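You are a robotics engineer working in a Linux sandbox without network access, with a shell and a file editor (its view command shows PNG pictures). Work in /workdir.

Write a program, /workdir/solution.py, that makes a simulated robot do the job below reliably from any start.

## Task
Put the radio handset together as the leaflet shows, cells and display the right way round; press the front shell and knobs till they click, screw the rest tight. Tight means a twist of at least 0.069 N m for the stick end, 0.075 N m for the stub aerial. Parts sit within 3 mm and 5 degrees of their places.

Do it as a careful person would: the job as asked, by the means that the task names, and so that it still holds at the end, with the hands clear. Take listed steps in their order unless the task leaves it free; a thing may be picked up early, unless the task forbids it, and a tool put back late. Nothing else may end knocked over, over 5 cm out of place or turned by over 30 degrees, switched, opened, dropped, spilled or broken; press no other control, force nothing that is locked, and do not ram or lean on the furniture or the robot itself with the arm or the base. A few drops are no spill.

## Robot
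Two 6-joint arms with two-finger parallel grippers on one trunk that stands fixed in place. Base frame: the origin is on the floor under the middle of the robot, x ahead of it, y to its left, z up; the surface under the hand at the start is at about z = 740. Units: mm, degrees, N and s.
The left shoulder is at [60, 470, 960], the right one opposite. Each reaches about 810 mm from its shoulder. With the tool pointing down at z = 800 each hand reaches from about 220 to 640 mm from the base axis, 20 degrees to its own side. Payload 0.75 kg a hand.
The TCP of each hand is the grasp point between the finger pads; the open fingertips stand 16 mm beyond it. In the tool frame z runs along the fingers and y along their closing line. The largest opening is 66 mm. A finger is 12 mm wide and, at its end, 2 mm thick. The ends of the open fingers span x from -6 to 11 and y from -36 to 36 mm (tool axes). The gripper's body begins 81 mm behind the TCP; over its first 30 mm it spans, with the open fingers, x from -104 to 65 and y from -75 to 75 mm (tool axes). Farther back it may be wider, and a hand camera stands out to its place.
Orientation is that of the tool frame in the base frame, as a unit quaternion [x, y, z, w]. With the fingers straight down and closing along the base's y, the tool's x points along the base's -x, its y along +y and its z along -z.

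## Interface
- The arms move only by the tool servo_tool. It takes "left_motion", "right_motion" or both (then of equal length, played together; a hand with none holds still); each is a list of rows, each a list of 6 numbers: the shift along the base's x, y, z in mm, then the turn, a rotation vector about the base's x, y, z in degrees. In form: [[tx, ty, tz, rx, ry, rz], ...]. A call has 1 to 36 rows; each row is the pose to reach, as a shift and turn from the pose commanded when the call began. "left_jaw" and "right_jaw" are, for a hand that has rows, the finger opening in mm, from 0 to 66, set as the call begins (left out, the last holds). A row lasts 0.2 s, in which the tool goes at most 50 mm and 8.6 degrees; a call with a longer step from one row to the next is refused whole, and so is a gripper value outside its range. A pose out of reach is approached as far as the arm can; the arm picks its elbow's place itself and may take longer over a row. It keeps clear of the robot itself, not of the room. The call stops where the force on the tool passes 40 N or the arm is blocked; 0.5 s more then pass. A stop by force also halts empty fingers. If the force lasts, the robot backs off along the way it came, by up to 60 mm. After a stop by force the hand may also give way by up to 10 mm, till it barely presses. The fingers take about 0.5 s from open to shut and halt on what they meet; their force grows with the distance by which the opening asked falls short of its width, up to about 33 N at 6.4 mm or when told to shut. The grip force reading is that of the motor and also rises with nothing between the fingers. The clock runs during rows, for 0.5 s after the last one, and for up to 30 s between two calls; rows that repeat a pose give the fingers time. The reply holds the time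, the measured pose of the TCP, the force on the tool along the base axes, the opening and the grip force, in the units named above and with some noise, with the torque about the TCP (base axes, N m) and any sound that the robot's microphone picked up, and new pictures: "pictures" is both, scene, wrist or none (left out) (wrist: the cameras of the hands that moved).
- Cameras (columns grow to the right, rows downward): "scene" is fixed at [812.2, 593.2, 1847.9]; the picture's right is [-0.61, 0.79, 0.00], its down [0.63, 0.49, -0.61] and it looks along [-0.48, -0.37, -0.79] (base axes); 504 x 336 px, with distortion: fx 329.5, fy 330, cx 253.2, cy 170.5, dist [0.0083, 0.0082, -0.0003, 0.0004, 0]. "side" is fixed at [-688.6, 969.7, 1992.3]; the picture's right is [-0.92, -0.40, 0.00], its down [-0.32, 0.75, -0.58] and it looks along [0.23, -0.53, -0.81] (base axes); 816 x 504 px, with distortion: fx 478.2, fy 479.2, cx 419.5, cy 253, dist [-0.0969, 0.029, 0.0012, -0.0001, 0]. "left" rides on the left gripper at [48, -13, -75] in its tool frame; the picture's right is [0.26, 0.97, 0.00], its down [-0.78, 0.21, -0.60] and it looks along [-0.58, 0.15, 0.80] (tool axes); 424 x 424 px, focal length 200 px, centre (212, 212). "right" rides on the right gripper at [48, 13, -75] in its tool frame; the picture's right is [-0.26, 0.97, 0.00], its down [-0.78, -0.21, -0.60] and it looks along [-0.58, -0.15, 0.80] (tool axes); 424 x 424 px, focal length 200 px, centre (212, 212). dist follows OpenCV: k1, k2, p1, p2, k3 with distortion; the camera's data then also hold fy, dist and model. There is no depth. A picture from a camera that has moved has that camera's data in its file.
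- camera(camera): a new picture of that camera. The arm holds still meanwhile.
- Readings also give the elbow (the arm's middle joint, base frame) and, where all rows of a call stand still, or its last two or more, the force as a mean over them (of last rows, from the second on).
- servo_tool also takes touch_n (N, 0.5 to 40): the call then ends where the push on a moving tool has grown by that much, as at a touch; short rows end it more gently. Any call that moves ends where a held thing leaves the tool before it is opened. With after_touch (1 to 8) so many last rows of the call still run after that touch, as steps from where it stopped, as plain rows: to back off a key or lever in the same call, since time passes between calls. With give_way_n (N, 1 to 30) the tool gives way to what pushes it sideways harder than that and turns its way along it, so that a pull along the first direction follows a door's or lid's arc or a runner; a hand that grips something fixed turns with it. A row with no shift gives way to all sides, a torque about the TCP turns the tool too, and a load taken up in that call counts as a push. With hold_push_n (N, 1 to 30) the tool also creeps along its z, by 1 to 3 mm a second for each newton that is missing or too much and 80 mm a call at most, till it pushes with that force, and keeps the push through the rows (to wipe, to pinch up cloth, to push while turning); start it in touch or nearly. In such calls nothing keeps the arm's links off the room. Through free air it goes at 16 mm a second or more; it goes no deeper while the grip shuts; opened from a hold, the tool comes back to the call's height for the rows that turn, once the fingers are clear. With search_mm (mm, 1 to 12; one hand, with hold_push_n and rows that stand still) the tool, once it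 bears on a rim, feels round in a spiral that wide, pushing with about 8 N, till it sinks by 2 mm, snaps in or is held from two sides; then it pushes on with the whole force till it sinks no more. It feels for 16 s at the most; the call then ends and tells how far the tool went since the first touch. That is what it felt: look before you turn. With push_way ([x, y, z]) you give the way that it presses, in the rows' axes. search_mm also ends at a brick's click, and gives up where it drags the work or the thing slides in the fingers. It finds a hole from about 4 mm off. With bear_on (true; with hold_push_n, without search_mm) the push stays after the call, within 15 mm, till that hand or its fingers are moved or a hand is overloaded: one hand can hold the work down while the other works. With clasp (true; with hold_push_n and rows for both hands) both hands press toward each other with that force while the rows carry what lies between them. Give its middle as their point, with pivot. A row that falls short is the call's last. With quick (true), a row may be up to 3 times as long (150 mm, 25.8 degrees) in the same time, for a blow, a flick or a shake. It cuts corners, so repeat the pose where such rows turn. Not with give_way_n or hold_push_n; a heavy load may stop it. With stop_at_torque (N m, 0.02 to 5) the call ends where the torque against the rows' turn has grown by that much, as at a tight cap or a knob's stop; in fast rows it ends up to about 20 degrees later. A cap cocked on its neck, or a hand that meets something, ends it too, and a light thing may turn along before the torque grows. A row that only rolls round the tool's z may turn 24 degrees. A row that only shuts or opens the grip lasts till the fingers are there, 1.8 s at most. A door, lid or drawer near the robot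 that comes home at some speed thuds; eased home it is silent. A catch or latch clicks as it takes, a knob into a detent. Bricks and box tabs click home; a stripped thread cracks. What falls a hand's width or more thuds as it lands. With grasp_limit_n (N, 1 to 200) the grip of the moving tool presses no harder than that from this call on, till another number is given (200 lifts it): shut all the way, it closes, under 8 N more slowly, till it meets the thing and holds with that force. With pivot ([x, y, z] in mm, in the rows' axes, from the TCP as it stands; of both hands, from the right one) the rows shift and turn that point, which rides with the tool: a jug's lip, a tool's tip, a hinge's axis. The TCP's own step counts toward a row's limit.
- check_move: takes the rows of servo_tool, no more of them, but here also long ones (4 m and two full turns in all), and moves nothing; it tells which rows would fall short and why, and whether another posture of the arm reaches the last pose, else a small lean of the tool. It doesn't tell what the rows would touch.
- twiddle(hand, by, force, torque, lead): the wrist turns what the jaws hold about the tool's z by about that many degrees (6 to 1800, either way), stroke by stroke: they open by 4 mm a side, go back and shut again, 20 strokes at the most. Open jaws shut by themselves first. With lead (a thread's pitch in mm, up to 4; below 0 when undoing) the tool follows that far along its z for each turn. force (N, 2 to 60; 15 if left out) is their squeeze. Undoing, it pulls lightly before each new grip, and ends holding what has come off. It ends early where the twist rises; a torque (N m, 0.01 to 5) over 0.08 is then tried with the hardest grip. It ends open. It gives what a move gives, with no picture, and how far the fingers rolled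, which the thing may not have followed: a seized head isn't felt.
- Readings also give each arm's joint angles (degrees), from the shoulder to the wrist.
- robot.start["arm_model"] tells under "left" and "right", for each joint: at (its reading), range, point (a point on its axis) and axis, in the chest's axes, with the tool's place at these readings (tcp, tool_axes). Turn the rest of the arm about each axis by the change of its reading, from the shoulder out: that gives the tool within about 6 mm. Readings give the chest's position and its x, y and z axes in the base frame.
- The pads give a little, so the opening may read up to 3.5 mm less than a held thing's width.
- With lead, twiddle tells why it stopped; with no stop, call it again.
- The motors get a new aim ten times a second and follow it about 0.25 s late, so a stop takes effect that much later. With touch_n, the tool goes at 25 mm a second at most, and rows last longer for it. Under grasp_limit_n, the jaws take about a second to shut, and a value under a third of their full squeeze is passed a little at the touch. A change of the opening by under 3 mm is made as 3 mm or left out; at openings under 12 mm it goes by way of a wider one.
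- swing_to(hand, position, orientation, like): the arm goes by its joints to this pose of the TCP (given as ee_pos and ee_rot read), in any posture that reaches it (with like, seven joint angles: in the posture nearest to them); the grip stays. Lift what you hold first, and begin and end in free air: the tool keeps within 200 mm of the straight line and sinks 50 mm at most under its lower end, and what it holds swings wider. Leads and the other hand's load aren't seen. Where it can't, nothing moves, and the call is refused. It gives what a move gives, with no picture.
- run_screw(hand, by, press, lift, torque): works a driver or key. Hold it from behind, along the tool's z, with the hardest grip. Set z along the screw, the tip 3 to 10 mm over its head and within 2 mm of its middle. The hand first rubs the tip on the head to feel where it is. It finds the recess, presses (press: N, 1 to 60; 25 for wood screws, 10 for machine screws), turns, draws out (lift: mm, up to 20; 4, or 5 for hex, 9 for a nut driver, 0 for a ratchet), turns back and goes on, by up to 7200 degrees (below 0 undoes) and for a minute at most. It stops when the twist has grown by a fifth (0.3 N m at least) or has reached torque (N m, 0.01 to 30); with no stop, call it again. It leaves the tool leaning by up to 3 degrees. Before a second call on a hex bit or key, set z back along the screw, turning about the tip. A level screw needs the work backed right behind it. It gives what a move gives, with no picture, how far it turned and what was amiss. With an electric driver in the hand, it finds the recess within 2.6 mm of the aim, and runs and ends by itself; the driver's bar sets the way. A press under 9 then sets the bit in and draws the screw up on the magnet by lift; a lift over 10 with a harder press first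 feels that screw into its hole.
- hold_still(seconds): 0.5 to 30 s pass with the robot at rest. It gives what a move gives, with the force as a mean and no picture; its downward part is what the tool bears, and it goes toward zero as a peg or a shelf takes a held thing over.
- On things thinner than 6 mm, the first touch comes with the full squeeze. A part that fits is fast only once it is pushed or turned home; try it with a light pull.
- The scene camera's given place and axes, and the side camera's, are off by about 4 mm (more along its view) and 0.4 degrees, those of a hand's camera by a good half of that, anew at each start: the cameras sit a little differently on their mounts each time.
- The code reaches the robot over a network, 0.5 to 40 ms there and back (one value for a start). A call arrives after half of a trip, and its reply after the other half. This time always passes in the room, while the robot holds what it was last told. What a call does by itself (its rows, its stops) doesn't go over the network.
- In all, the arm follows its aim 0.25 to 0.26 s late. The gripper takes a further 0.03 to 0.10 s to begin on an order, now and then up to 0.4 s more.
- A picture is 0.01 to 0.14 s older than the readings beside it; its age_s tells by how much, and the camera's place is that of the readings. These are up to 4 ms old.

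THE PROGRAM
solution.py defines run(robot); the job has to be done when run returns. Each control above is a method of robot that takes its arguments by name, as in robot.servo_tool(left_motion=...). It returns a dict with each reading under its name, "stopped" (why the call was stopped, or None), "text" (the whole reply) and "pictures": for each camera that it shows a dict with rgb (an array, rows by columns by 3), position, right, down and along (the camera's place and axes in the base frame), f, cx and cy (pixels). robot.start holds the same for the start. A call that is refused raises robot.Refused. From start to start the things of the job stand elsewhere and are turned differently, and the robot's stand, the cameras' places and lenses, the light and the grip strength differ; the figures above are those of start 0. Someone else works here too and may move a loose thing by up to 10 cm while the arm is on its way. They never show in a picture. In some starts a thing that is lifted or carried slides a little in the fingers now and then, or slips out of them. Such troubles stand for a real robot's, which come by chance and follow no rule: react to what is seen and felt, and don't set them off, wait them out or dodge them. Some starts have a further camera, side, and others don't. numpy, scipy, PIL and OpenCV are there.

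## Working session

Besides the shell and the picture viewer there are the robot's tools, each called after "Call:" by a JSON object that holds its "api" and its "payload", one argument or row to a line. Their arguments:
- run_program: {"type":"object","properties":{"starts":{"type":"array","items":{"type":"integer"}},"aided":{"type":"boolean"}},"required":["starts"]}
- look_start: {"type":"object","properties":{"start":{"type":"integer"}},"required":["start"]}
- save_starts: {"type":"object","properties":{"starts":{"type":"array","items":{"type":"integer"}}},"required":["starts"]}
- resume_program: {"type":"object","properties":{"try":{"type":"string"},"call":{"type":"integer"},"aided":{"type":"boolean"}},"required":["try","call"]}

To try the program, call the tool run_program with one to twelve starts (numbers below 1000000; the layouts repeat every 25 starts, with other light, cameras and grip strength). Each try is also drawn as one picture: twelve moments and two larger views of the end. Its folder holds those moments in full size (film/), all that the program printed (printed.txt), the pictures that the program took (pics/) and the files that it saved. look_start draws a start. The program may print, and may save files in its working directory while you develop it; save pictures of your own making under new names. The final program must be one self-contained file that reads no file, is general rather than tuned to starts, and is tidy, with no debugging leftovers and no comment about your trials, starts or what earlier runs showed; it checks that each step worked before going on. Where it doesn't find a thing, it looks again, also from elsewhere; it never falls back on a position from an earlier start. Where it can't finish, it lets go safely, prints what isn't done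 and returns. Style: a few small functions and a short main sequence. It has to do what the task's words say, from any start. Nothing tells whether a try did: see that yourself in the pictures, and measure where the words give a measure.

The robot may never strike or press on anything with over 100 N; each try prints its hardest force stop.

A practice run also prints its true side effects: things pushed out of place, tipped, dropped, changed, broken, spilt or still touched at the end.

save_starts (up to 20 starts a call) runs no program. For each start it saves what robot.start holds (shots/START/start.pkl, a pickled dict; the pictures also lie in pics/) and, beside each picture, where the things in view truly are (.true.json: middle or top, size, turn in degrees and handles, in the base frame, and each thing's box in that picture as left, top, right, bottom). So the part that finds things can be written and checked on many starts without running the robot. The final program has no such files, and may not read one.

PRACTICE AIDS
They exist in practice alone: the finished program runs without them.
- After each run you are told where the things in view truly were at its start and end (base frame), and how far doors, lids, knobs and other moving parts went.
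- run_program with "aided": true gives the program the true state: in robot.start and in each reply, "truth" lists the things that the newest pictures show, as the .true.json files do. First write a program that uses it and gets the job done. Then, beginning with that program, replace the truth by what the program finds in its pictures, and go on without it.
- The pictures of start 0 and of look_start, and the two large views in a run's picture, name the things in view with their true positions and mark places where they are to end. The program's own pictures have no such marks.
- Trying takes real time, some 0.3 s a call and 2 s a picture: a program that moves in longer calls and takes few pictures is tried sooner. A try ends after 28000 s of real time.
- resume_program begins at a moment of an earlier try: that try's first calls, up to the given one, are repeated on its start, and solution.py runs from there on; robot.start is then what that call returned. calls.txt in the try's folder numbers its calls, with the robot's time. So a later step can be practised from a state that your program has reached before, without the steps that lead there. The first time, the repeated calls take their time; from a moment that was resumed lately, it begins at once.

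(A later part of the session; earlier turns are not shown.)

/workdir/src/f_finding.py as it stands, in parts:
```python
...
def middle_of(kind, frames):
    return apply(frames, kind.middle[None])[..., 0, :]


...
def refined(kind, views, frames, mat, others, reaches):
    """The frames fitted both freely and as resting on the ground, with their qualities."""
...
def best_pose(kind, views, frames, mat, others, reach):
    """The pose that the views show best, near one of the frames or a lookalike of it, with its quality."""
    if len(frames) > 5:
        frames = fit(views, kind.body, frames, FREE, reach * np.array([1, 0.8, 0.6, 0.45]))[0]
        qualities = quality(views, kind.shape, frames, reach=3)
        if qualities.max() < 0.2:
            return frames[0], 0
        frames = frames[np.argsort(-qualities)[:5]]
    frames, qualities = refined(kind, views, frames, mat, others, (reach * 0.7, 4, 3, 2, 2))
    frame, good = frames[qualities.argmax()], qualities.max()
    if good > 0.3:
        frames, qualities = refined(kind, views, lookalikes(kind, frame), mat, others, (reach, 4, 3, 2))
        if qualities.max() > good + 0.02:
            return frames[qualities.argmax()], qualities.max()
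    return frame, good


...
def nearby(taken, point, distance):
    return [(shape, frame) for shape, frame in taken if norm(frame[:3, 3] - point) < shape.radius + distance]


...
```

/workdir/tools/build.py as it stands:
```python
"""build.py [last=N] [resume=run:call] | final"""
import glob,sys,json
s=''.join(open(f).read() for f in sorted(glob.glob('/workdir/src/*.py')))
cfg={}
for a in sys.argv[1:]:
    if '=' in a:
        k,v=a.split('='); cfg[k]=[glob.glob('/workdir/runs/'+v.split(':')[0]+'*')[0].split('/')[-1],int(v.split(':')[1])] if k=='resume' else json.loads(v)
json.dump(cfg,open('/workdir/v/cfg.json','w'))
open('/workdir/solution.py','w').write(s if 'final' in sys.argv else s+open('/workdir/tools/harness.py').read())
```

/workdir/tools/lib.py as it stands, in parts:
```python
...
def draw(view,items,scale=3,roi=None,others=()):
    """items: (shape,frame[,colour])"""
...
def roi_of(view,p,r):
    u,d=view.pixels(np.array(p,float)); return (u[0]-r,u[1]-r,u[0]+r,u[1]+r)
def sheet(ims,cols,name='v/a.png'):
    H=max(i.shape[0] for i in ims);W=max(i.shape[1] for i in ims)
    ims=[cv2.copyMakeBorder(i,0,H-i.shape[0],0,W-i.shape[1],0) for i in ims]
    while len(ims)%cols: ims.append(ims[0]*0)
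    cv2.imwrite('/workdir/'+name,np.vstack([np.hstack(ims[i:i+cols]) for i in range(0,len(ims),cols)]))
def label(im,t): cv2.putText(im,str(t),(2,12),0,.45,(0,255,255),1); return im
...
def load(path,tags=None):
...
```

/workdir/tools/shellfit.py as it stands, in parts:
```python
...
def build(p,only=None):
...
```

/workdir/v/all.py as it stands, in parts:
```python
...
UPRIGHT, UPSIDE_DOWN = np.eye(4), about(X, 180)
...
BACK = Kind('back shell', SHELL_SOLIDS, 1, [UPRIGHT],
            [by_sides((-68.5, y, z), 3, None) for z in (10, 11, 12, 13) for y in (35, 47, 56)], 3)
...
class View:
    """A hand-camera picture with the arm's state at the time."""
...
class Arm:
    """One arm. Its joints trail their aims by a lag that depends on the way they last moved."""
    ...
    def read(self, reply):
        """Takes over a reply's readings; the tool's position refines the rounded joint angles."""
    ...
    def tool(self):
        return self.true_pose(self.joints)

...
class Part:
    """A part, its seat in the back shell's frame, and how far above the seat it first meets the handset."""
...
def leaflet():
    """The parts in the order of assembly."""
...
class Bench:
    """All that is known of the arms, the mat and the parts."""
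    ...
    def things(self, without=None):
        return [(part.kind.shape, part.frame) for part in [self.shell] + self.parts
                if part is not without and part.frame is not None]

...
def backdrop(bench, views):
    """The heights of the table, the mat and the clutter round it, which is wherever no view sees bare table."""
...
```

```bash
cd /workdir && cat runs/020*/log.txt | cut -c1-190
```

```text
[48] stock [457.6 -18.6 754. ] []
[48] == part 0 back shell real 57s cpu 24s
[48]  plan left cost 2.2 final True w 3.0 open 13.0 tilt 5/5 from [457.6 -18.6 754. ] tilt 0 to [417.6 491.4 740. ] tilt 0
[50]   track [457.1 -18.8 753.8] tilt 0 moved [-0.4 -0.2 -0.2  0.2 -0.2 -0.1] q 0.91 
[52]     move ['pick'] [-0.3  0.2 -1.4  0.2  0.2 -0.1] F [1.2, -2.1, 1.4] w 12.6
[53]     move ['pick'] [-0.7  0.7 -1.4  0.3  0.3 -0.2] F [-0.8, 1.9, 5.5] w 12.6
[54]     move ['pick'] [ 0.4 -0.6 -1.3 -0.2 -0.1 -0. ] F [4.9, -7.2, -0.8] w 12.6
[56]     move ['pick'] [-1.   1.  -4.2  0.5  0.3  0.1] F [-0.5, 0.2, -2.9] w 2.2
[58]     move ['put_down'] [ 0.6  1.9  1.2  0.1 -0.1  0.1] F [-3.4, -1.1, 1.7] w 2.2
[60]     move ['let_go'] [ 0.8  0.6  1.4  0.1 -0.1  0.1] F [1.2, 0.7, -3.0] w 13.3
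[61]     move ['let_go'] [-0.   0.2  1.   0.1  0.2 -0. ] F [-0.5, 0.1, -2.9] w 13.3
[62]     move ['put_down'] [ 1.2  0.1  0.9  0.2 -0.2 -0. ] F [-0.6, 0.2, 1.1] w 65.9
[63]   track [418.4 493.7 740.3] tilt 1 moved [ 0.1  0.4  0.3 -0.3 -0.4 -0.6] q 0.91 
[63] == part 1 radio module real 96s cpu 29s
[63]  plan right cost 21.0 final False w 32.0 open 42.0 tilt 10/10 from [ 452.6 -299.   754.3] tilt 0 to [347.6  81.4 754. ] tilt 0
[65]   track [ 452.8 -298.8  753.9] tilt 0 moved [ 0.2  0.2 -0.4 -0.  -0.4  0.2] q 0.96 truth err [-2.3  2.1  0.5] tilt 0
[67]     move ['pick'] [-0.2  0.   0.3  0.2  0.1 -0.3] F [0.1, -0.4, 2.1] w 42.2
[68]     move ['pick'] [-1.6  0.2 -0.8 -0.3  0.2  0.1] F [0.3, 0.1, 1.7] w 42.2
[69]     move ['pick'] [ 1.3  1.1  0.9  0.2 -0.3  0.2] F [0.6, 1.3, -1.8] w 42.2
[70]     move ['pick'] [-0.8 -1.6 -0.5 -0.   0.3 -0.1] F [0.8, 0.8, 1.6] w 42.2
[71]     move ['pick'] [ 0.6  0.   0.3 -0.2 -0.2 -0.1] F [-3.0, -1.5, 1.1] w 42.2
[73]     move ['pick'] [-0.5 -0.  -0.3  0.   0.3  0.1] F [0.7, -0.3, -1.3] w 30.7
[75]     move ['put_down'] [ 0.6 -1.7 -0.1 -0.6  0.1  0.1] F [-1.3, -2.8, 11.9] w 30.7
[77]     move ['let_go'] [-0.8 -0.2  0.4 -0.2  0.1 -0. ] F [1.0, 1.0, -2.8] w 41.8
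[78]     move ['let_go'] [-0.6 -1.3  0.3 -0.   0.  -0. ] F [4.6, 8.9, -1.3] w 41.8
[79]     move ['put_down'] [ 0.6  0.7 -2.4  0.1 -0.2  0. ] F [-4.0, -7.2, 0.7] w 65.9
[80]   track [348.   80.1 753.9] tilt 0 moved [-0.1  0.5 -0.1  0.3 -0.1  0.1] q 0.94 truth err [-3.   2.   0.5] tilt 0
[80] == part 1 radio module real 117s cpu 29s
[80]  plan left cost 0.0 final True w 32.0 open 42.0 tilt 0/1 from [348.   80.1 753.9] tilt 0 to [418.2 471.8 744.5] tilt 1
[83]   track [347.9  79.4 754. ] tilt 0 moved [-0.1 -0.7  0.1 -0.1 -0.   0.2] q 0.91 truth err [-3.1  1.4  0.6] tilt 0
[85]     move ['pick'] [-0.9  0.1  0.9 -0.1  0.   0.1] F [-3.3, 3.8, 1.4] w 42.2
[86]     move ['pick'] [ 0.8 -1.2  0.5 -0.4 -0.1  0. ] F [-2.2, 3.2, 0.8] w 42.2
[87]     move ['pick'] [-2.   2.4 -2.6  0.3  0.4  0. ] F [1.3, -1.2, 1.4] w 42.2
[88]     move ['pick'] [ 0.4  1.2  1.2  0.1 -0.2  0. ] F [-0.7, 0.5, -1.5] w 42.2
[89]     move ['pick'] [ 0.6 -0.8 -0.  -0.3 -0.2 -0.4] F [-2.7, 5.2, 1.7] w 42.2
[90]     move ['pick'] [ 0.3 -0.9 -0.5 -0.1 -0.   0. ] F [-2.8, 3.8, 0.0] w 42.2
[92]     move ['pick'] [-0.3 -0.9 -0.2 -0.3 -0.2  0.2] F [-0.1, 0.1, -3.8] w 30.7
[94]   in hand moved [0. 0. 0. 0. 0. 0.]
[94]   handset moved [-0.6  0.1 -0.1  0.3  0.2  0. ]
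[95]     move ['insert'] [ 0.5  1.1  1.2  0.1 -0.1  0. ] F [1.4, 0.5, 2.9] w 30.7
[96]     move ['insert'] [-1.2 -0.4  0.1  0.   0.   0.3] F [1.0, 1.3, 1.9] w 30.7
[97]     move ['insert'] [-0.1 -1.4  0.7 -0.1  0.   0.2] F [-3.2, -0.2, 0.3] w 30.7
[98]     move ['insert'] [ 0.6 -0.1  0.6 -0.1 -0.  -0.3] F [-1.4, -1.0, 1.3] w 30.7
[99]     move ['insert'] [ 0.4  0.1 -0.5 -0.   0.   0.2] F [0.4, 0.3, 1.3] w 30.7
[100]     move ['insert'] [-0.6  0.3 -0.1 -0.   0.3 -0.4] F [1.5, -0.1, 1.8] w 30.7
[101]     move ['seat'] [ 0.1  0.   2.5  0.  -0.1  0. ] F [-0.8, 0.3, 10.2] w 30.7
[103]     move ['let_go'] [ 2.4  0.2  0.3 -0.  -0.3  0.2] F [0.5, -0.1, -3.6] w 41.8
[104]     move ['let_go'] [ 0.6 -0.2 -0.5  0.1  0.1 -0.2] F [-0.3, -0.2, -3.0] w 41.8
[104] == part 2 cell real 144s cpu 30s
[104]  plan left cost 2.0 final True w 18.0 open 28.0 tilt 0/0 from [352.3 342.  749.4] tilt 90 to [497.5 538.2 753.4] tilt 90
[106]   track [352.9 342.7 749.1] tilt 90 moved [ 0.6  0.7 -0.3 -0.4  0.1 -0. ] q 0.75 truth err [-1.7  1.2  0.2] tilt 90
[108]     move ['pick'] [ 0.7  0.3 -0.   0.1 -0.2  0.2] F [0.7, 0.1, 1.0] w 27.8
[109]     move ['pick'] [-2.  -1.4 -1.3 -0.2  0.4 -0.4] F [0.0, 0.6, 1.4] w 27.8
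[110]     move ['pick'] [-0.2  1.4 -1.   0.3  0.1 -0.2] F [-1.2, 0.6, -2.8] w 27.8
[111]     move ['pick'] [ 0.5  0.6 -0.1  0.1 -0.2 -0.2] F [3.9, -1.2, -2.2] w 27.8
[113]     move ['pick'] [ 1.1 -0.4  0.3 -0.   0.1 -0.1] F [0.6, -0.7, -3.8] w 17.0
[116]   in hand moved [0. 0. 0. 0. 0. 0.]
[116]   handset moved [-1.1 -0.7 -0.  -0.   0.1 -0.1]
[117]     move ['insert'] [-0.4 -0.6 -0.4 -0.1 -0.2  0.1] F [1.0, -0.2, 0.6] w 17.0
[118]     move ['insert'] [-1.  -0.1 -1.4  0.   0.1 -0.1] F [-4.7, -0.4, 0.1] w 17.0
[119]     move ['insert'] [ 0.5  0.4  0.4  0.  -0.1 -0. ] F [-1.2, -0.4, -2.2] w 17.0
[120]     move ['insert'] [ 0.   0.4 -0.1  0.1  0.  -0. ] F [-0.1, 0.8, 0.7] w 17.0
[121]     move ['insert'] [-0.9  0.2 -0.1  0.   0.3 -0. ] F [-0.3, -0.4, 0.3] w 17.0
[122]     move ['seat'] [-0.6 -0.6  1.9 -0.1  0.2  0. ] F [-1.8, -0.4, 5.3] w 17.0
[124]     move ['let_go'] [ 1.7  0.4  1.8  0.2 -0.6  0.1] F [1.1, 0.7, -2.9] w 27.8
[125]     move ['let_go'] [ 0.1  0.3 -0.2  0.2 -0.3  0.1] F [-1.1, 0.2, -3.1] w 27.8
[125] == part 3 cell real 169s cpu 31s
[125]  plan left cost 2.2 final True w 18.0 open 28.0 tilt 24/0 from [328.6 200.5 774.3] tilt 114 to [402.6 538.2 753.2] tilt 90
[127]   track [282.4 202.5 750. ] tilt 62 moved [-46.1   2.1 -24.3 -13.9 171.3  39.3] q 0.76 truth err [8.2 1.4 4.1] tilt 23
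[127]  plan left cost 2.9 final True w 18.0 open 28.0 tilt 31/0 from [282.4 202.5 750. ] tilt 62 to [402.6 538.2 753.2] tilt 90
[130]   track [329.8 200.5 772.8] tilt 111 moved [  47.3   -2.    22.8    3.8 -172.6  -20.2] q 0.90 truth err [-3.5  1.3 -0.1] tilt 23
[130]  plan left cost 2.0 final True w 18.0 open 28.0 tilt 21/0 from [329.8 200.5 772.8] tilt 111 to [402.6 538.2 753.2] tilt 90
[133]   track [329.6 200.6 774.5] tilt 116 moved [-0.1  0.1  1.7  0.6 -4.9 -0.5] q 0.93 truth err [-2.5  1.8 -0.9] tilt 23
[135]     move ['pick'] [ 1.7 -0.9  1.2 -0.2 -0.2  0.2] F [0.6, -0.9, 2.5] w 27.8
[136]     move ['pick'] [ 0.1 -0.3  0.  -0.2 -0.2  0.5] F [0.5, -1.0, 1.4] w 27.8
[137]     move ['pick'] [ 0.7 -1.2  1.   0.2 -0.1 -0.2] F [-2.1, 1.8, 1.9] w 27.8
[138]     move ['pick'] [ 0.4 -1.5  0.5 -0.1  0.1 -0.1] F [0.3, -1.2, 1.8] w 27.8
[139]     move ['pick'] [ 0.4 -1.   0.1 -0.2  0.2 -0. ] F [0.4, -1.5, 2.0] w 27.8
[141]     move ['pick'] [-0.6  0.  -0.5  0.   0.2  0.2] F [-1.0, 0.8, -2.4] w 17.0
[143]   in hand moved [0. 0. 0. 0. 0. 0.]
[143]   handset moved [ 0.3  0.5  0.2  0.  -0.1  0. ]
[144]     move ['insert'] [-1.1  0.4  0.1  0.2  0.2  0.2] F [0.6, -0.5, 1.2] w 17.0
[145]     move ['insert'] [-0.7 -0.1 -0.4  0.1  0.1  0. ] F [-2.7, -2.0, 0.9] w 17.0
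[146]     move ['insert'] [ 0.6  0.1  0.5 -0.1 -0.  -0.1] F [-1.0, 0.0, -2.8] w 17.0
[147]     move ['insert'] [-0.9  1.2  1.2  0.3  0.2 -0.1] F [2.3, 0.5, 1.0] w 17.0
[148]     move ['seat'] [ 0.4 -0.   2.4 -0.  -0.1  0.1] F [0.3, -0.1, 6.9] w 17.0
[150]     move ['let_go'] [-1.1 -0.2 -0.2  0.1  0.3  0.3] F [-0.5, 0.4, -3.5] w 27.8
[151]     move ['let_go'] [-1.7 -1.4 -0.2 -0.2  0.2  0.1] F [0.4, -0.9, -3.0] w 27.8
[151] == part 4 display real 204s cpu 32s
[151]  plan right cost 21.2 final False w 28.0 open 38.0 tilt 10/10 from [ 492.3 -173.2  754.4] tilt 0 to [347.6  81.4 754. ] tilt 0
[153]   track [ 492.1 -172.8  754. ] tilt 0 moved [-0.2  0.4 -0.4  0.1  0.2  0.3] q 0.93 truth err [-2.9  2.2  0.5] tilt 0
[155]     move ['pick'] [ 2.3  0.7  2.8  0.3 -0.7 -0.3] F [0.8, -0.4, 1.4] w 37.7
[156]     move ['pick'] [-0.7  0.4  1.1  0.  -0.1 -0.1] F [0.5, -0.3, 2.0] w 37.7
[157]     move ['pick'] [-0.   0.3  0.  -0.1 -0.1  0.1] F [0.0, 1.5, 1.6] w 37.7
[159]     move ['pick'] [-1.7 -2.5 -3.4 -0.3  0.6  0.2] F [0.1, 0.8, -1.8] w 26.6
[161]     move ['put_down'] [ 1.6 -1.4  0.2 -0.3  0.1 -0.1] F [-2.0, -3.7, 9.8] w 26.6
[163]     move ['let_go'] [-1.6  1.  -1.5 -0.3  0.2 -0. ] F [0.6, 0.5, -1.9] w 37.7
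[164]     move ['let_go'] [-0.7 -0.7 -0.3 -0.1  0.   0. ] F [4.4, 8.1, -1.9] w 37.7
[165]     move ['put_down'] [-0.1  0.4 -1.3  0.2  0.2 -0.2] F [-2.9, -5.4, 1.1] w 65.9
[166]   track [348.5  80.3 753.9] tilt 0 moved [-0.6  0.3 -0.1  0.1 -0.   0. ] q 0.89 truth err [-2.5  2.2  0.5] tilt 0
[166] == part 4 display real 224s cpu 33s
[166]  plan left cost 0.0 final True w 40.0 open 50.0 tilt 0/0 from [348.5  80.3 753.9] tilt 0 to [417.  507.6 744.4] tilt 0
[169]   track [349.1  79.2 753.8] tilt 0 moved [ 0.6 -1.  -0.1  0.   0.1 -0.3] q 0.84 truth err [-1.9  1.2  0.4] tilt 0
[171]     move ['pick'] [-1.6  0.5 -1.2  0.1  0.4 -0.2] F [-3.0, 4.1, 1.5] w 50.0
[172]     move ['pick'] [ 2.1 -1.5  3.  -0.3 -0.5  0.3] F [1.7, -2.7, -1.4] w 50.0
[173]     move ['pick'] [-0.6  0.5 -0.5  0.3  0.3  0.4] F [0.4, -0.5, 0.9] w 50.0
[174]     move ['pick'] [-0.9  1.3 -1.   0.4  0.4 -0.1] F [0.7, 0.1, 1.0] w 50.0
[175]     move ['pick'] [-1.6  1.7 -1.8  0.2  0.3  0.4] F [2.7, -4.5, -1.2] w 50.0
[176]     move ['pick'] [ 0.7  0.4 -0.5 -0.1 -0.3 -0. ] F [-1.4, 0.2, -2.5] w 50.0
[178]     move ['pick'] [ 0.3 -0.  -0.6 -0.  -0.   0. ] F [-0.6, 0.9, -3.3] w 38.9
[180]   in hand moved [0. 0. 0. 0. 0. 0.]
[180]   handset moved [-0.9  0.7  0.2 -0.1  0.2  0. ]
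[181]     move ['insert'] [ 2.3  0.1  1.1  0.1 -0.5  0.1] F [0.5, -0.9, 1.6] w 38.9
[182]     move ['insert'] [ 0.  -0.1 -0.1 -0.1 -0.  -0.1] F [0.3, -0.5, 1.9] w 38.9
[183]     move ['insert'] [-0.1 -0.5  1.1  0.  -0.3 -0.1] F [1.0, -0.1, 2.1] w 38.9
[184]     move ['seat'] [ 0.1  0.1  1.1  0.  -0.   0. ] F [0.8, 0.4, 1.7] w 38.9
[186]     move ['let_go'] [-0.2 -0.1 -0.6  0.1 -0.1  0.1] F [1.1, 0.3, -3.0] w 50.0
[187]     move ['let_go'] [ 0.1 -0.  -1.1  0.1 -0.1 -0.1] F [-1.6, -0.2, -3.1] w 50.0
[187] == part 5 red toggle real 248s cpu 33s
```

View /workdir/runs/020_start23/film.png

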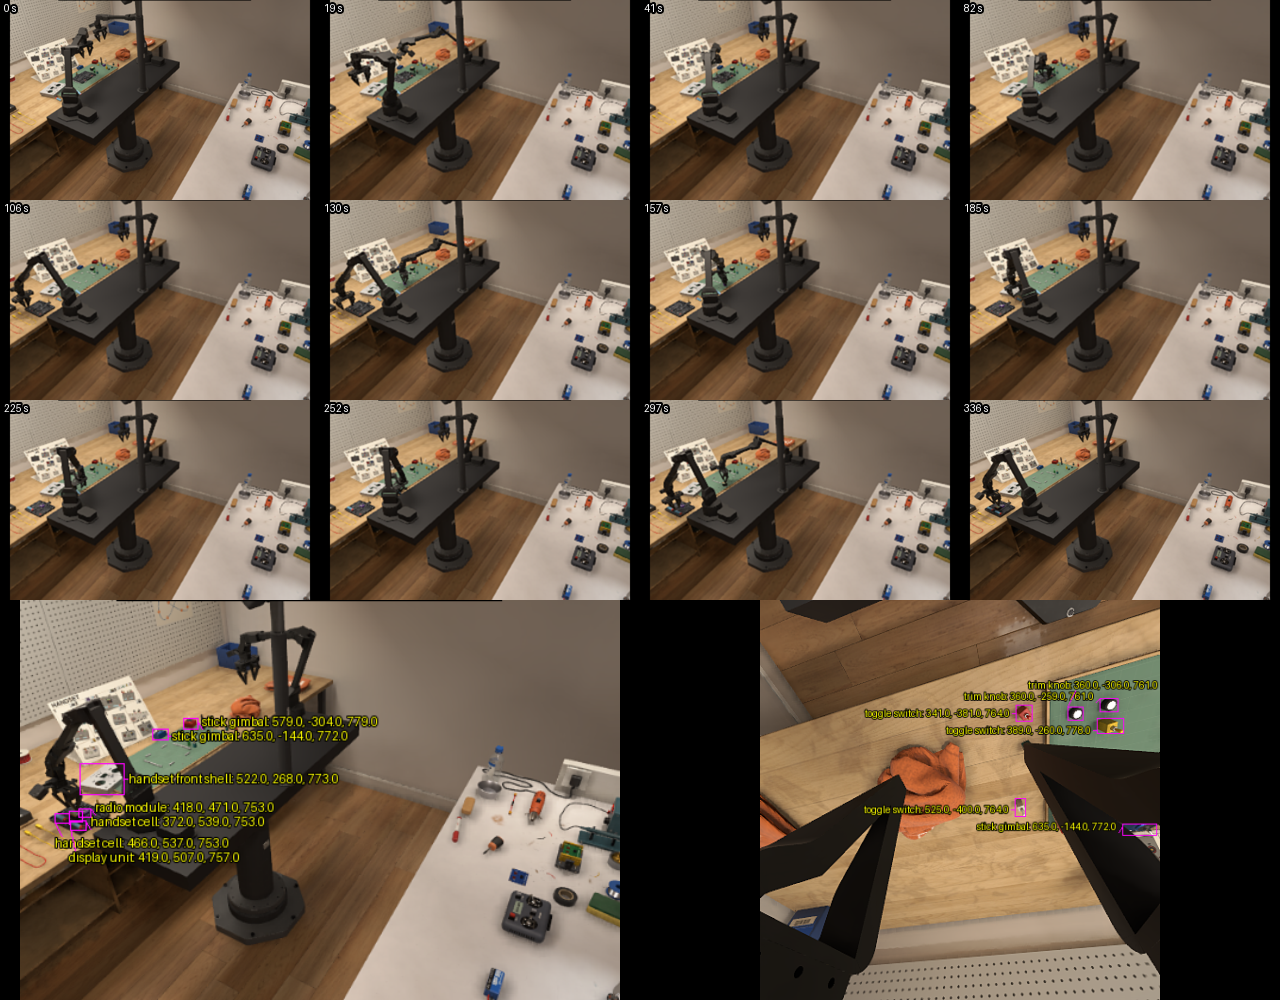

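```bash
cd /workdir
cat > tools/rp.py <<'E'
from lib import *
class Rp:
    def __init__(s,run):
        s.dir=[d for d in sorted(glob.glob(f'/workdir/runs/{run}*'))][0] if '_' not in run else '/workdir/runs/'+run
        s.V,s.calls=pickle.load(open(s.dir+'/rec.pkl','rb'))
    def at(s,n):
        r=[v for v in s.V if v['n']>=n][0]; return s.get(r)
    def get(s,r):
        b=Bench.__new__(Bench); b.arms=b.right,b.left=[Arm.__new__(Arm) for _ in 'ab']; b.shell,b.parts=Part(BACK,UPRIGHT,0),leaflet(); st=r['state']
        for a,d in zip(b.arms,st['arms']): vars(a).update(d)
        for p,d in zip([b.shell]+b.parts,st['parts']): vars(p).update(d)
        b.mat=st['mat']
        if not hasattr(s,'bd'): f=s.dir+'/ck/backdrop.npz'; s.bd=np.load(f)['arr_0'] if os.path.exists(f) else None
        b.backdrop=s.bd
        v=View(b.arms[r['arm']=='left'],cv2.imdecode(r['png'],1)); v.n=r['n']; v.tag=r['tag']; v.held=r['held']; v.truth=r['truth']
        return b,([b.shell]+b.parts)[r['part']],v
    def all(s,tag=''):
        for r in s.V:
            if tag in r['tag'] and r['part']>=0: yield s.get(r)
def crop(v,p,items,r=60,scale=3): return label(draw(v,items,scale,roi_of(v,p,r)),v.n)
E
cd tools && cat > t1.py <<'E'
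from rp import *
R=Rp('020'); ims=[]
for n in (127,130):
    b,p,v=R.at(n); o=nearby(b.things(p),p.frame[:3,3],100)
    f,q=refined(p.kind,[v],p.frame[None],b.mat,o,(5.6,4,3,2,2)); print(q)
    f2,q2=best_pose(p.kind,[v],p.frame[None],b.mat,o,8); print(q2)
    ims.append(crop(v,middle_of(p.kind,p.frame),[(p.kind.shape,p.frame,(0,0,255)),(p.kind.shape,f[0],(255,0,0)),(p.kind.shape,f2)],80))
sheet(ims,2)
E
python t1.py
```

```text
[0.7]
0.7582447960330397
[0.79]
0.899987779886045
```

View /workdir/v/a.png

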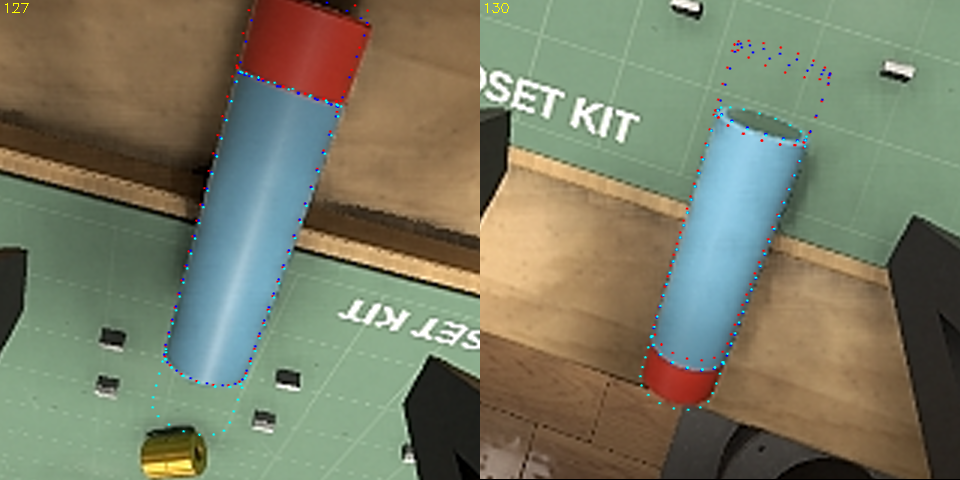

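```bash
cd /workdir && sed -i 's/if qualities.max() > good + 0.02:/if qualities.max() > good + 0.12 \/ len(views):/' src/f_finding.py && python tools/build.py last=12
```

```text
(no output)
```

Call:
{"api": "run_program", "payload": {
  "starts": [23,0,5,19],
  "aided": true
}}

```text
start 23: the program ran to its end; ended at 966 s after 548 calls; force stops 0; side effects: hs gimbal1 is still touched; picture: runs/021_start23/film.png
truly, at the start (base frame, mm): handset cell middle [387.0, 339.0, 749.0], turned -5.0 degrees; handset cell middle [303.0, 200.0, 761.0], turned 178.0 degrees; radio module middle [455.0, -301.0, 763.0], turned -89.0 degrees; display unit middle [495.0, -175.0, 767.0], turned 90.0 degrees; toggle switch middle [341.0, -381.0, 764.0], turned 28.0 degrees; toggle switch middle [389.0, -260.0, 778.0], turned -177.0 degrees; toggle switch middle [438.0, -140.0, 778.0], turned -126.0 degrees; toggle switch middle [525.0, -400.0, 764.0], turned -80.0 degrees; potentiometer middle [400.0, -377.0, 760.0], turned 105.0 degrees; stick gimbal middle [579.0, -304.0, 779.0], turned -74.0 degrees; potentiometer middle [404.0, -142.0, 774.0], turned 94.0 degrees; stick gimbal middle [634.0, -144.0, 772.0], turned 84.0 degrees; trim knob middle [360.0, -259.0, 761.0], turned -90.0 degrees; stick end middle [400.0, 200.0, 761.0], turned 36.0 degrees; trim knob middle [360.0, -306.0, 761.0], turned -90.0 degrees; stick end middle [512.0, -274.0, 761.0], turned -53.0 degrees
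truly, at the end (base frame, mm): handset cell middle [474.0, 534.0, 753.0], turned 177.0 degrees; handset cell middle [380.0, 540.0, 759.0], turned 177.0 degrees; radio module middle [424.0, 470.0, 753.0], turned 177.0 degrees; display unit middle [426.0, 506.0, 757.0], turned 177.0 degrees; toggle switch middle [496.0, 434.0, 768.0], turned 87.0 degrees; toggle switch middle [472.0, 435.0, 768.0], turned -4.0 degrees; toggle switch middle [372.0, 440.0, 768.0], turned -4.0 degrees; toggle switch middle [348.0, 442.0, 768.0], turned 177.0 degrees; potentiometer middle [400.0, 439.0, 764.0], turned -93.0 degrees; stick gimbal middle [476.0, 481.0, 769.0], turned 87.0 degrees; potentiometer middle [444.0, 437.0, 764.0], turned 87.0 degrees; stick gimbal middle [373.0, 485.0, 784.0], turned -3.0 degrees; trim knob middle [360.0, -259.0, 761.0], turned -90.0 degrees; stick end middle [400.0, 202.0, 761.0], turned 35.0 degrees; trim knob middle [360.0, -306.0, 761.0], turned -90.0 degrees; stick end middle [514.0, -275.0, 761.0], turned -75.0 degrees
MISHAP 548 blue gimbal insert it does not go into its seat
n seat
    home, held = insert(bench, part, leg, held)
                 ~~~~~~^^^^^^^^^^^^^^^^^^^^^^^^
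  File "solution.py", line 1399, in g
    r = f(*a, **k)
  File "solution.py", line 1327, in insert
    raise Mishap('it does not go into its seat')
<run_path>.Mishap: it does not go into its seat

calls 548 real 802s cpu 47s

start 0: the program ran to its end; ended at 782 s after 437 calls; force stops 0; side effects: none; picture: runs/021_start0/film.png
truly, at the start (base frame, mm): handset cell middle [412.0, 392.0, 763.0], turned -80.0 degrees; handset cell middle [348.0, 268.0, 759.0], turned -20.0 degrees; radio module middle [419.0, -297.0, 749.0], turned 97.0 degrees; display unit middle [376.0, -15.0, 767.0], turned -57.0 degrees; toggle switch middle [335.0, 56.0, 764.0], turned 92.0 degrees; toggle switch middle [337.0, 131.0, 747.0], turned -147.0 degrees; toggle switch middle [347.0, -144.0, 764.0], turned 133.0 degrees; toggle switch middle [522.0, -153.0, 778.0], turned 70.0 degrees; potentiometer middle [386.0, 170.0, 774.0], turned 128.0 degrees; stick gimbal middle [654.0, -93.0, 779.0], turned 172.0 degrees; potentiometer middle [543.0, -83.0, 774.0], turned -120.0 degrees; stick gimbal middle [676.0, 103.0, 775.0], turned 45.0 degrees; trim knob middle [425.0, -95.0, 761.0], turned -6.0 degrees; stick end middle [369.0, -176.0, 761.0], turned -165.0 degrees; trim knob middle [411.0, -255.0, 747.0], turned -178.0 degrees; stick end middle [340.0, 179.0, 747.0], turned 165.0 degrees
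truly, at the end (base frame, mm): handset cell middle [515.0, 607.0, 753.0], turned 91.0 degrees; handset cell middle [517.0, 513.0, 753.0], turned 91.0 degrees; radio module middle [449.0, 559.0, 753.0], turned -89.0 degrees; display unit middle [485.0, 560.0, 757.0], turned 91.0 degrees; toggle switch middle [418.0, 485.0, 768.0], turned 91.0 degrees; toggle switch middle [417.0, 508.0, 768.0], turned 1.0 degrees; toggle switch middle [416.0, 609.0, 768.0], turned 1.0 degrees; toggle switch middle [416.0, 633.0, 768.0], turned 180.0 degrees; potentiometer middle [417.0, 581.0, 764.0], turned 1.0 degrees; stick gimbal middle [464.0, 507.0, 769.0], turned 91.0 degrees; potentiometer middle [417.0, 537.0, 764.0], turned -90.0 degrees; stick gimbal middle [462.0, 611.0, 769.0], turned -179.0 degrees; trim knob middle [411.0, -255.0, 747.0], turned -178.0 degrees; stick end middle [340.0, 179.0, 747.0], turned 165.0 degrees; handset front shell middle [568.0, 341.0, 773.0], turned -164.0 degrees; stub aerial middle [545.0, -210.0, 794.0], turned -90.0 degrees
calls 437 real 635s cpu 38s

start 5: the program ran to its end; ended at 439 s after 254 calls; force stops 0; side effects: hs switch yellow is still touched; picture: runs/021_start5/film.png
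truly, at the start (base frame, mm): handset cell middle [416.0, 383.0, 749.0], turned -156.0 degrees; handset cell middle [419.0, 262.0, 763.0], turned -77.0 degrees; radio module middle [432.0, -156.0, 763.0], turned 59.0 degrees; display unit middle [380.0, -48.0, 767.0], turned 153.0 degrees; toggle switch middle [554.0, -326.0, 764.0], turned -169.0 degrees; toggle switch middle [351.0, 34.0, 764.0], turned 179.0 degrees; toggle switch middle [504.0, -108.0, 778.0], turned 107.0 degrees; toggle switch middle [445.0, -201.0, 778.0], turned 121.0 degrees; potentiometer middle [332.0, 104.0, 747.0], turned -149.0 degrees; stick gimbal middle [631.0, -148.0, 779.0], turned -139.0 degrees; potentiometer middle [338.0, -137.0, 747.0], turned -121.0 degrees; stick gimbal middle [707.0, -261.0, 765.0], turned 154.0 degrees; trim knob middle [394.0, -217.0, 761.0], turned -89.0 degrees; stick end middle [335.0, -168.0, 747.0], turned -77.0 degrees; trim knob middle [400.0, -286.0, 761.0], turned 15.0 degrees; stick end middle [346.0, 309.0, 749.0], turned -143.0 degrees
truly, at the end (base frame, mm): handset cell middle [486.0, 574.0, 753.0], turned -165.0 degrees; handset cell middle [395.0, 549.0, 753.0], turned -164.0 degrees; radio module middle [459.0, 497.0, 753.0], turned -164.0 degrees; display unit middle [449.0, 532.0, 757.0], turned -165.0 degrees; toggle switch middle [538.0, 487.0, 768.0], turned 105.0 degrees; toggle switch middle [514.0, 480.0, 784.0], turned -164.0 degrees; toggle switch middle [504.0, -108.0, 778.0], turned 107.0 degrees; toggle switch middle [445.0, -201.0, 778.0], turned 121.0 degrees; potentiometer middle [332.0, 104.0, 747.0], turned -149.0 degrees; stick gimbal middle [631.0, -148.0, 779.0], turned -139.0 degrees; potentiometer middle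 [338.0, -137.0, 747.0], turned -121.0 degrees; stick gimbal middle [707.0, -261.0, 765.0], turned 154.0 degrees; trim knob middle [394.0, -217.0, 761.0], turned -89.0 degrees; trim knob middle [400.0, -286.0, 761.0], turned 15.0 degrees; stick end middle [346.0, 309.0, 749.0], turned -143.0 degrees; handset front shell middle [555.0, 252.0, 773.0], turned -90.0 degrees
MISHAP 254 yellow toggle insert it does not go into its seat
n seat
    home, held = insert(bench, part, leg, held)
                 ~~~~~~^^^^^^^^^^^^^^^^^^^^^^^^
  File "solution.py", line 1399, in g
    r = f(*a, **k)
  File "solution.py", line 1327, in insert
    raise Mishap('it does not go into its seat')
<run_path>.Mishap: it does not go into its seat

calls 254 real 359s cpu 37s

start 19: the program ran to its end; ended at 103 s after 63 calls; force stops 1, the hardest at 40 N; side effects: hs back is still touched; picture: runs/021_start19/film.png
truly, at the start (base frame, mm): handset cell middle [460.0, 185.0, 763.0], turned 175.0 degrees; handset cell middle [390.0, 87.0, 749.0], turned 75.0 degrees; radio module middle [633.0, -477.0, 752.0], turned 140.0 degrees; display unit middle [595.0, -275.0, 767.0], turned 90.0 degrees; toggle switch middle [399.0, -64.0, 764.0], turned 56.0 degrees; toggle switch middle [431.0, -217.0, 778.0], turned -145.0 degrees; toggle switch middle [386.0, -290.0, 764.0], turned -111.0 degrees; toggle switch middle [694.0, -473.0, 764.0], turned 13.0 degrees; potentiometer middle [509.0, -311.0, 774.0], turned 176.0 degrees; stick gimbal middle [676.0, -394.0, 779.0], turned 106.0 degrees; potentiometer middle [545.0, -267.0, 774.0], turned 162.0 degrees; stick gimbal middle [687.0, -301.0, 779.0], turned 11.0 degrees; trim knob middle [460.0, -359.0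, 761.0], turned -90.0 degrees; stick end middle [504.0, 140.0, 761.0], turned 58.0 degrees; trim knob middle [427.0, -465.0, 748.0], turned 4.0 degrees; stick end middle [434.0, -3.0, 761.0], turned 13.0 degrees
truly, at the end (base frame, mm): handset cell middle [455.0, 198.0, 763.0], turned 174.0 degrees; handset cell middle [388.0, 87.0, 749.0], turned 80.0 degrees; radio module middle [633.0, -477.0, 752.0], turned 140.0 degrees; display unit middle [579.0, -266.0, 767.0], turned 89.0 degrees; toggle switch middle [390.0, -62.0, 764.0], turned 69.0 degrees; toggle switch middle [417.0, -204.0, 778.0], turned -146.0 degrees; toggle switch middle [385.0, -290.0, 764.0], turned -109.0 degrees; toggle switch middle [694.0, -473.0, 764.0], turned 13.0 degrees; potentiometer middle [493.0, -300.0, 774.0], turned 175.0 degrees; stick gimbal middle [658.0, -387.0, 779.0], turned 105.0 degrees; potentiometer middle [529.0, -257.0, 774.0], turned 160.0 degrees; stick gimbal middle [671.0, -294.0, 779.0], turned 10.0 degrees; trim knob middle [443.0, -347.0, 761.0], turned -91.0 degrees; trim knob middle [427.0, -465.0, 748.0], turned 4.0 degrees; handset front shell middle [598.0, 111.0, 773.0], turned -91.0 degrees; stub aerial middle [576.0, -401.0, 794.0], turned -91.0 degrees
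MISHAP 63 back shell travel stopped in row 6 (left hand): the force on the tool passed i
  ~~~~~~~~~^^^^^^^^^^^^^^^^^^^^^^^^^^^^^
  File "solution.py", line 585, in send
    raise Mishap(self.reply['stopped'])
<run_path>.Mishap: stopped in row 6 (left hand): the force on the tool passed its limit at 40 N (the readings are from after the stop); the commanded pose is now the measured one

calls 63 real 118s cpu 28s
```

```bash
cd /workdir && echo S19; sed -n 1,22p runs/021_start19/log.txt | cut -c1-170; echo S5; grep -A42 "part 6" runs/021_start5/log.txt | tail -32 | cut -c1-120; echo S23; grep -n "part 3" -A28 runs/021_start23/log.txt | tail -22| cut -c1-130
```

```text
S19
[48] stock [ 562.9 -120.3  754. ] []
[48] == part 0 back shell real 80s cpu 26s
[48]  plan left cost 13.5 final True w 3.0 open 13.0 tilt 45/45 from [ 562.9 -120.3  754. ] tilt 0 to [512.9 359.7 740. ] tilt 0
[50]   track [ 563.3 -119.6  754.2] tilt 0 moved [ 0.4  0.7  0.2  0.1 -0.1 -0.1] q 0.83 
[52]     move ['pick'] [ 0.7  1.  -4.3  0.4 -0.1 -0. ] F [1.4, -1.3, 1.3] w 12.9
[53]     move ['pick'] [-0.6 -1.   2.2  0.1 -0.3  0. ] F [6.3, -5.7, -3.4] w 12.9
[54]     move ['pick'] [-0.7 -1.6  0.2  0.   0.2 -0.1] F [-8.0, 5.9, 0.8] w 12.9
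[55]     move ['pick'] [ 1.3 -1.3  4.1 -0.4 -0.1  0. ] F [6.6, -5.6, -2.5] w 12.9
[56]     move ['pick'] [ 0.6 -0.6  2.3 -0.3 -0.1  0.1] F [7.8, -7.6, -2.6] w 12.9
[57]     move ['pick'] [-0.2  0.2  1.   0.2 -0.2 -0.1] F [-4.5, 4.0, 0.6] w 12.9
[58]     move ['pick'] [ 0.7  0.9 -0.5  0.  -0.1 -0.2] F [-6.7, 7.4, 2.4] w 13.3
[59]     move ['pick'] [ 0.5  1.2 -0.3 -0.1  0.4  0.4] F [5.8, -5.0, -3.0] w 12.9
[60]     move ['pick'] [-0.4  0.9 -0.4  0.2  0.3  0.1] F [-6.3, 7.0, 2.4] w 12.9
[62]     move ['pick'] [ -1.6   2.  -19.8   1.    0.4   0.1] F [17.0, -17.8, -12.3] w 2.3
[63]    STOP stopped in row 6 (left hand): the force on the tool passed its limit at 40 N (the readings are from after the stop); the commanded pose is now the mea
[63] MISHAP install/put_down/travel stopped in row 6 (left hand): the force on the tool passed its limit at 40 N (the readings are from after the stop); the commanded pos
[63] Traceback (most recent call last):
  File "solution.py", line 1438, in run
    try: _run(Rec(robot))
         ~~~~^^^^^^^^^^^^
  File "solution.py", line 1357, in run
    install(bench, part)
S5
[215]     move ['insert'] [-1.9  0.  -1.9  0.   0.4  0.2] F [4.6, 0.6, -2.5] w 12.8
[216]   in hand moved [0. 0. 0. 0. 0. 0.]
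[216]   handset moved [-0.1 -0.1 -0.2 -0.1 -0.3  0.2]
[217]     move ['insert'] [ 0.6 -0.2  0.5 -0.1 -0.2  0. ] F [0.3, -0.4, 2.6] w 12.8
[218]     move ['insert'] [-1.6 -0.9 -1.6  0.3  0.2 -0.5] F [1.3, 0.7, 1.3] w 12.8
[219]     move ['insert'] [-1.6  0.2 -0.7  0.1  0.2 -0.3] F [-1.4, -0.5, -2.1] w 12.8
[220]     move ['insert'] [-1.3 -0.1 -0.5 -0.   0.2  0. ] F [-3.0, 0.1, 0.8] w 12.8
[221]     move ['insert'] [ 0.2 -0.1  0.3 -0.   0.1  0. ] F [-4.6, -0.2, 0.2] w 12.8
[222]     move ['insert'] [ 0.4  0.4  3.8  0.  -0.3  0.5] F [-0.5, -0.1, 10.3] w 12.8
[223]     move ['insert'] [ 0.8 -0.5  0.8 -0.3 -0.2  0.3] F [1.3, 0.5, -2.3] w 12.8
[224]   in hand moved [0. 0. 0. 0. 0. 0.]
[224]   handset moved [ 0.  -0.2  0.  -0.   0.1  0.3]
[225]     move ['insert'] [ 1.8 -0.7  1.3 -0.1 -0.3 -0.1] F [-4.3, 0.9, 1.4] w 12.8
[226]     move ['insert'] [ 0.6 -0.3 -0.2 -0.1 -0.3  0.1] F [1.0, 0.3, 1.0] w 12.8
[227]     move ['insert'] [-0.3 -0.2  0.1 -0.   0.2  0.3] F [-4.2, -0.4, 0.0] w 12.8
[228]     move ['insert'] [ 1.1  0.4  3.7  0.1 -0.4 -0.1] F [-0.7, -0.3, 15.3] w 12.8
[229]     move ['insert'] [ 0.1  0.4 -1.5 -0.2 -0.  -0.2] F [0.2, -0.4, -2.7] w 12.8
[230]   in hand moved [0. 0. 0. 0. 0. 0.]
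[230]   handset moved [ 0.1  0.2 -0.  -0.   0.1 -0. ]
[231]     move ['insert'] [ 0.6  1.   0.4  0.1  0.  -0.2] F [-3.8, 0.4, 1.6] w 12.8
[232]     move ['insert'] [-0.3 -0.2 -1.1 -0.1 -0.1 -0. ] F [4.1, 0.7, -2.4] w 12.8
[233]     move ['insert'] [ 1.4 -0.3  4.1  0.1 -0.4  0. ] F [-5.0, 0.0, 6.2] w 12.8
[234]     move ['insert'] [ 0.6 -0.4  0.5 -0.1 -0.2 -0.1] F [0.4, -0.1, -3.3] w 12.8
[235]   in hand moved [0. 0. 0. 0. 0. 0.]
[235]   handset moved [ 0.3 -0.   0.  -0.   0.1 -0.1]
[236]     move ['insert'] [ 1.3  1.4  1.6  0.1 -0.4 -0.1] F [-1.2, 0.5, 2.4] w 12.8
[237]     move ['insert'] [-1.1  0.4 -0.6  0.1  0.3 -0.1] F [-0.9, 1.3, -0.3] w 12.8
[238]     move ['insert'] [-0.3 -0.1 -0.2  0.   0.1 -0.2] F [0.3, 0.2, -2.9] w 12.8
[239]     move ['insert'] [-0.5 -0.2  3.8 -0.1  0.1 -0.2] F [-1.4, -0.5, 9.6] w 12.8
[240]     move ['insert'] [-0.4 -0.4 -1.2 -0.1  0.1  0.2] F [-0.2, 0.2, -2.8] w 12.8
[241]   in hand moved [0. 0. 0. 0. 0. 0.]
[241]   handset moved [ 0.2 -0.2  0.4 -0.1  0.1  0.2]
S23
65-[124]     move ['pick'] [-0.5 -0.2 -1.2  0.1  0.1 -0.2] F [-1.0, 0.2, 1.3] w 27.8
66-[126]     move ['pick'] [ 0.5 -0.   0.8  0.  -0.1  0.1] F [-0.8, -2.9, -3.2] w 17.0
67-[128]   in hand moved [0. 0. 0. 0. 0. 0.]
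68-[128]   handset moved [-0.4  1.1  0.1  0.2  0.8 -0. ]
69-[129]     move ['insert'] [ 0.5  1.2  0.6  0.3 -0.  -0.1] F [-3.8, -0.5, 1.0] w 17.0
70-[130]     move ['insert'] [-1.7 -0.3 -0.9 -0.1  0.1 -0.2] F [1.2, 0.0, 1.1] w 17.0
71-[131]     move ['insert'] [-1.9 -0.6 -0.8 -0.1  0.2 -0.1] F [-2.8, 0.9, 0.7] w 17.0
72-[132]     move ['insert'] [-0.5 -1.1 -0.2 -0.1  0.2 -0.1] F [-3.1, -0.6, 0.4] w 17.0
73-[133]     move ['insert'] [ 0.4  0.4  0.3  0.2  0.  -0.1] F [0.1, -0.5, -2.3] w 17.0
74-[134]     move ['insert'] [-0.3  0.5  0.2  0.3  0.3  0.1] F [-0.1, 0.1, 5.2] w 17.0
75-[135]     move ['seat'] [ 3.1  0.2  5.3  0.1 -0.9 -0.1] F [-0.1, 0.9, 18.4] w 17.0
76-[137]     move ['let_go'] [-0.5 -0.1 -0.7 -0.1  0.1  0.1] F [-0.1, -0.4, -3.1] w 27.8
77-[138]     move ['let_go'] [-1.3 -0.  -0.8  0.1  0.   0. ] F [-0.4, 0.4, -3.7] w 27.8
78-[138] == part 4 display real 225s cpu 33s
79-[138]  plan right cost 21.2 final False w 28.0 open 38.0 tilt 5/5 from [ 491.8 -173.1  754.4] tilt 0 to [347.   61.4 754. ] til
80-[140]   track [ 491.6 -172.8  754. ] tilt 0 moved [-0.3  0.3 -0.4 -0.   0.2  0.4] q 0.96 truth err [-3.5  2.2  0.6] tilt 0
81-[142]     move ['pick'] [ 0.2  0.   1.9  0.1 -0.4 -0.1] F [-2.9, -1.5, 0.9] w 37.7
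82-[143]     move ['pick'] [ 0.2 -0.7 -0.1 -0.3  0.1 -0.2] F [-3.9, -2.5, 0.9] w 37.7
83-[145]     move ['pick'] [-0.8 -1.4 -1.8 -0.3  0.1 -0. ] F [-0.6, -0.4, -2.3] w 26.6
84-[147]     move ['put_down'] [ 0.5 -0.   0.1  0.6 -0.2 -0.2] F [-0.7, 1.2, 8.3] w 26.6
85-[149]     move ['let_go'] [ 1.7  1.1  3.4  0.4 -0.2  0. ] F [3.7, 6.0, -1.7] w 37.7
86-[150]     move ['let_go'] [ 1.2  1.4  4.4  0.6 -0.3 -0. ] F [2.9, 5.1, -1.0] w 37.7
```

```bash
cd /workdir/tools && cat > t1.py <<'E'
from rp import *
ims=[]
for run,ns in (('021_start5',(216,230,241)),('021_start23',(520,535,128))):
  R=Rp(run)
  for n in ns:
    b,p,v=R.at(n); H=v.tool@v.held
    ims.append(crop(v,H[:3,3],[(p.kind.shape,H,(0,0,255)),(BACK.shape,b.shell.frame)],55,4))
sheet(ims,3)
R=Rp('021_start19')
for c in R.calls[59:]: print(c[0],c[4]['left_joint angles'],c[4]['left_ee_pos'],c[4]['left_contact_force'],c[4]['left_wrist_torque'])
E
python t1.py; cat > ins.py <<'E'
import sys,re,glob
for f in sorted(sum([glob.glob(f'/workdir/runs/{r}*/log.txt') for r in sys.argv[1:]],[])):
    L=open(f).read().split('\n'); s=f.split('/')[-2]; name=''
    for l in L:
        m=re.search(r'== part \d+ (.*) real',l)
        if m: name=m.group(1)
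        if 'handset moved' in l:
            if name: s+=' '+name[:3]+':'; name=''
            s+='|'
    print(s)
E
python ins.py 021
```

```text
60 [42.4, 68.6, 0.0, 39.6, 44.2, 48.5, -71.6] [490.7, -64.1, 776.5] [-6.3, 7.0, 2.4] [-0.08, -0.04, 0.11]
61 [42.4, 68.7, 0.0, 39.4, 44.1, 48.7, -71.7] [490.6, -64.1, 776.5] [-5.6, 7.2, 2.9] [-0.12, -0.06, 0.1]
62 [42.5, 68.3, 0.0, 39.8, 42.8, 49.2, -70.4] [489.1, -62.1, 776.8] [17.0, -17.8, -12.3] [-0.28, -0.2, 0.16]
63 [42.3, 66.6, 0.0, 41.7, 41.2, 52.0, -68.1] [480.7, -53.2, 778.8] [-6.5, 4.7, 0.5] [0.16, -0.03, -0.11]
021_start0 rad:| cel:| cel:| dis:| red:| yel:| gre:| whi:| pot:| pot:| red:| blu:|
021_start19
021_start23 rad:| cel:| cel:| dis:||| red:| yel:| gre:| whi:| pot:| pot:|| red:| blu:||||||||
021_start5 rad:| cel:| cel:| dis:| red:| yel:||||||||
```

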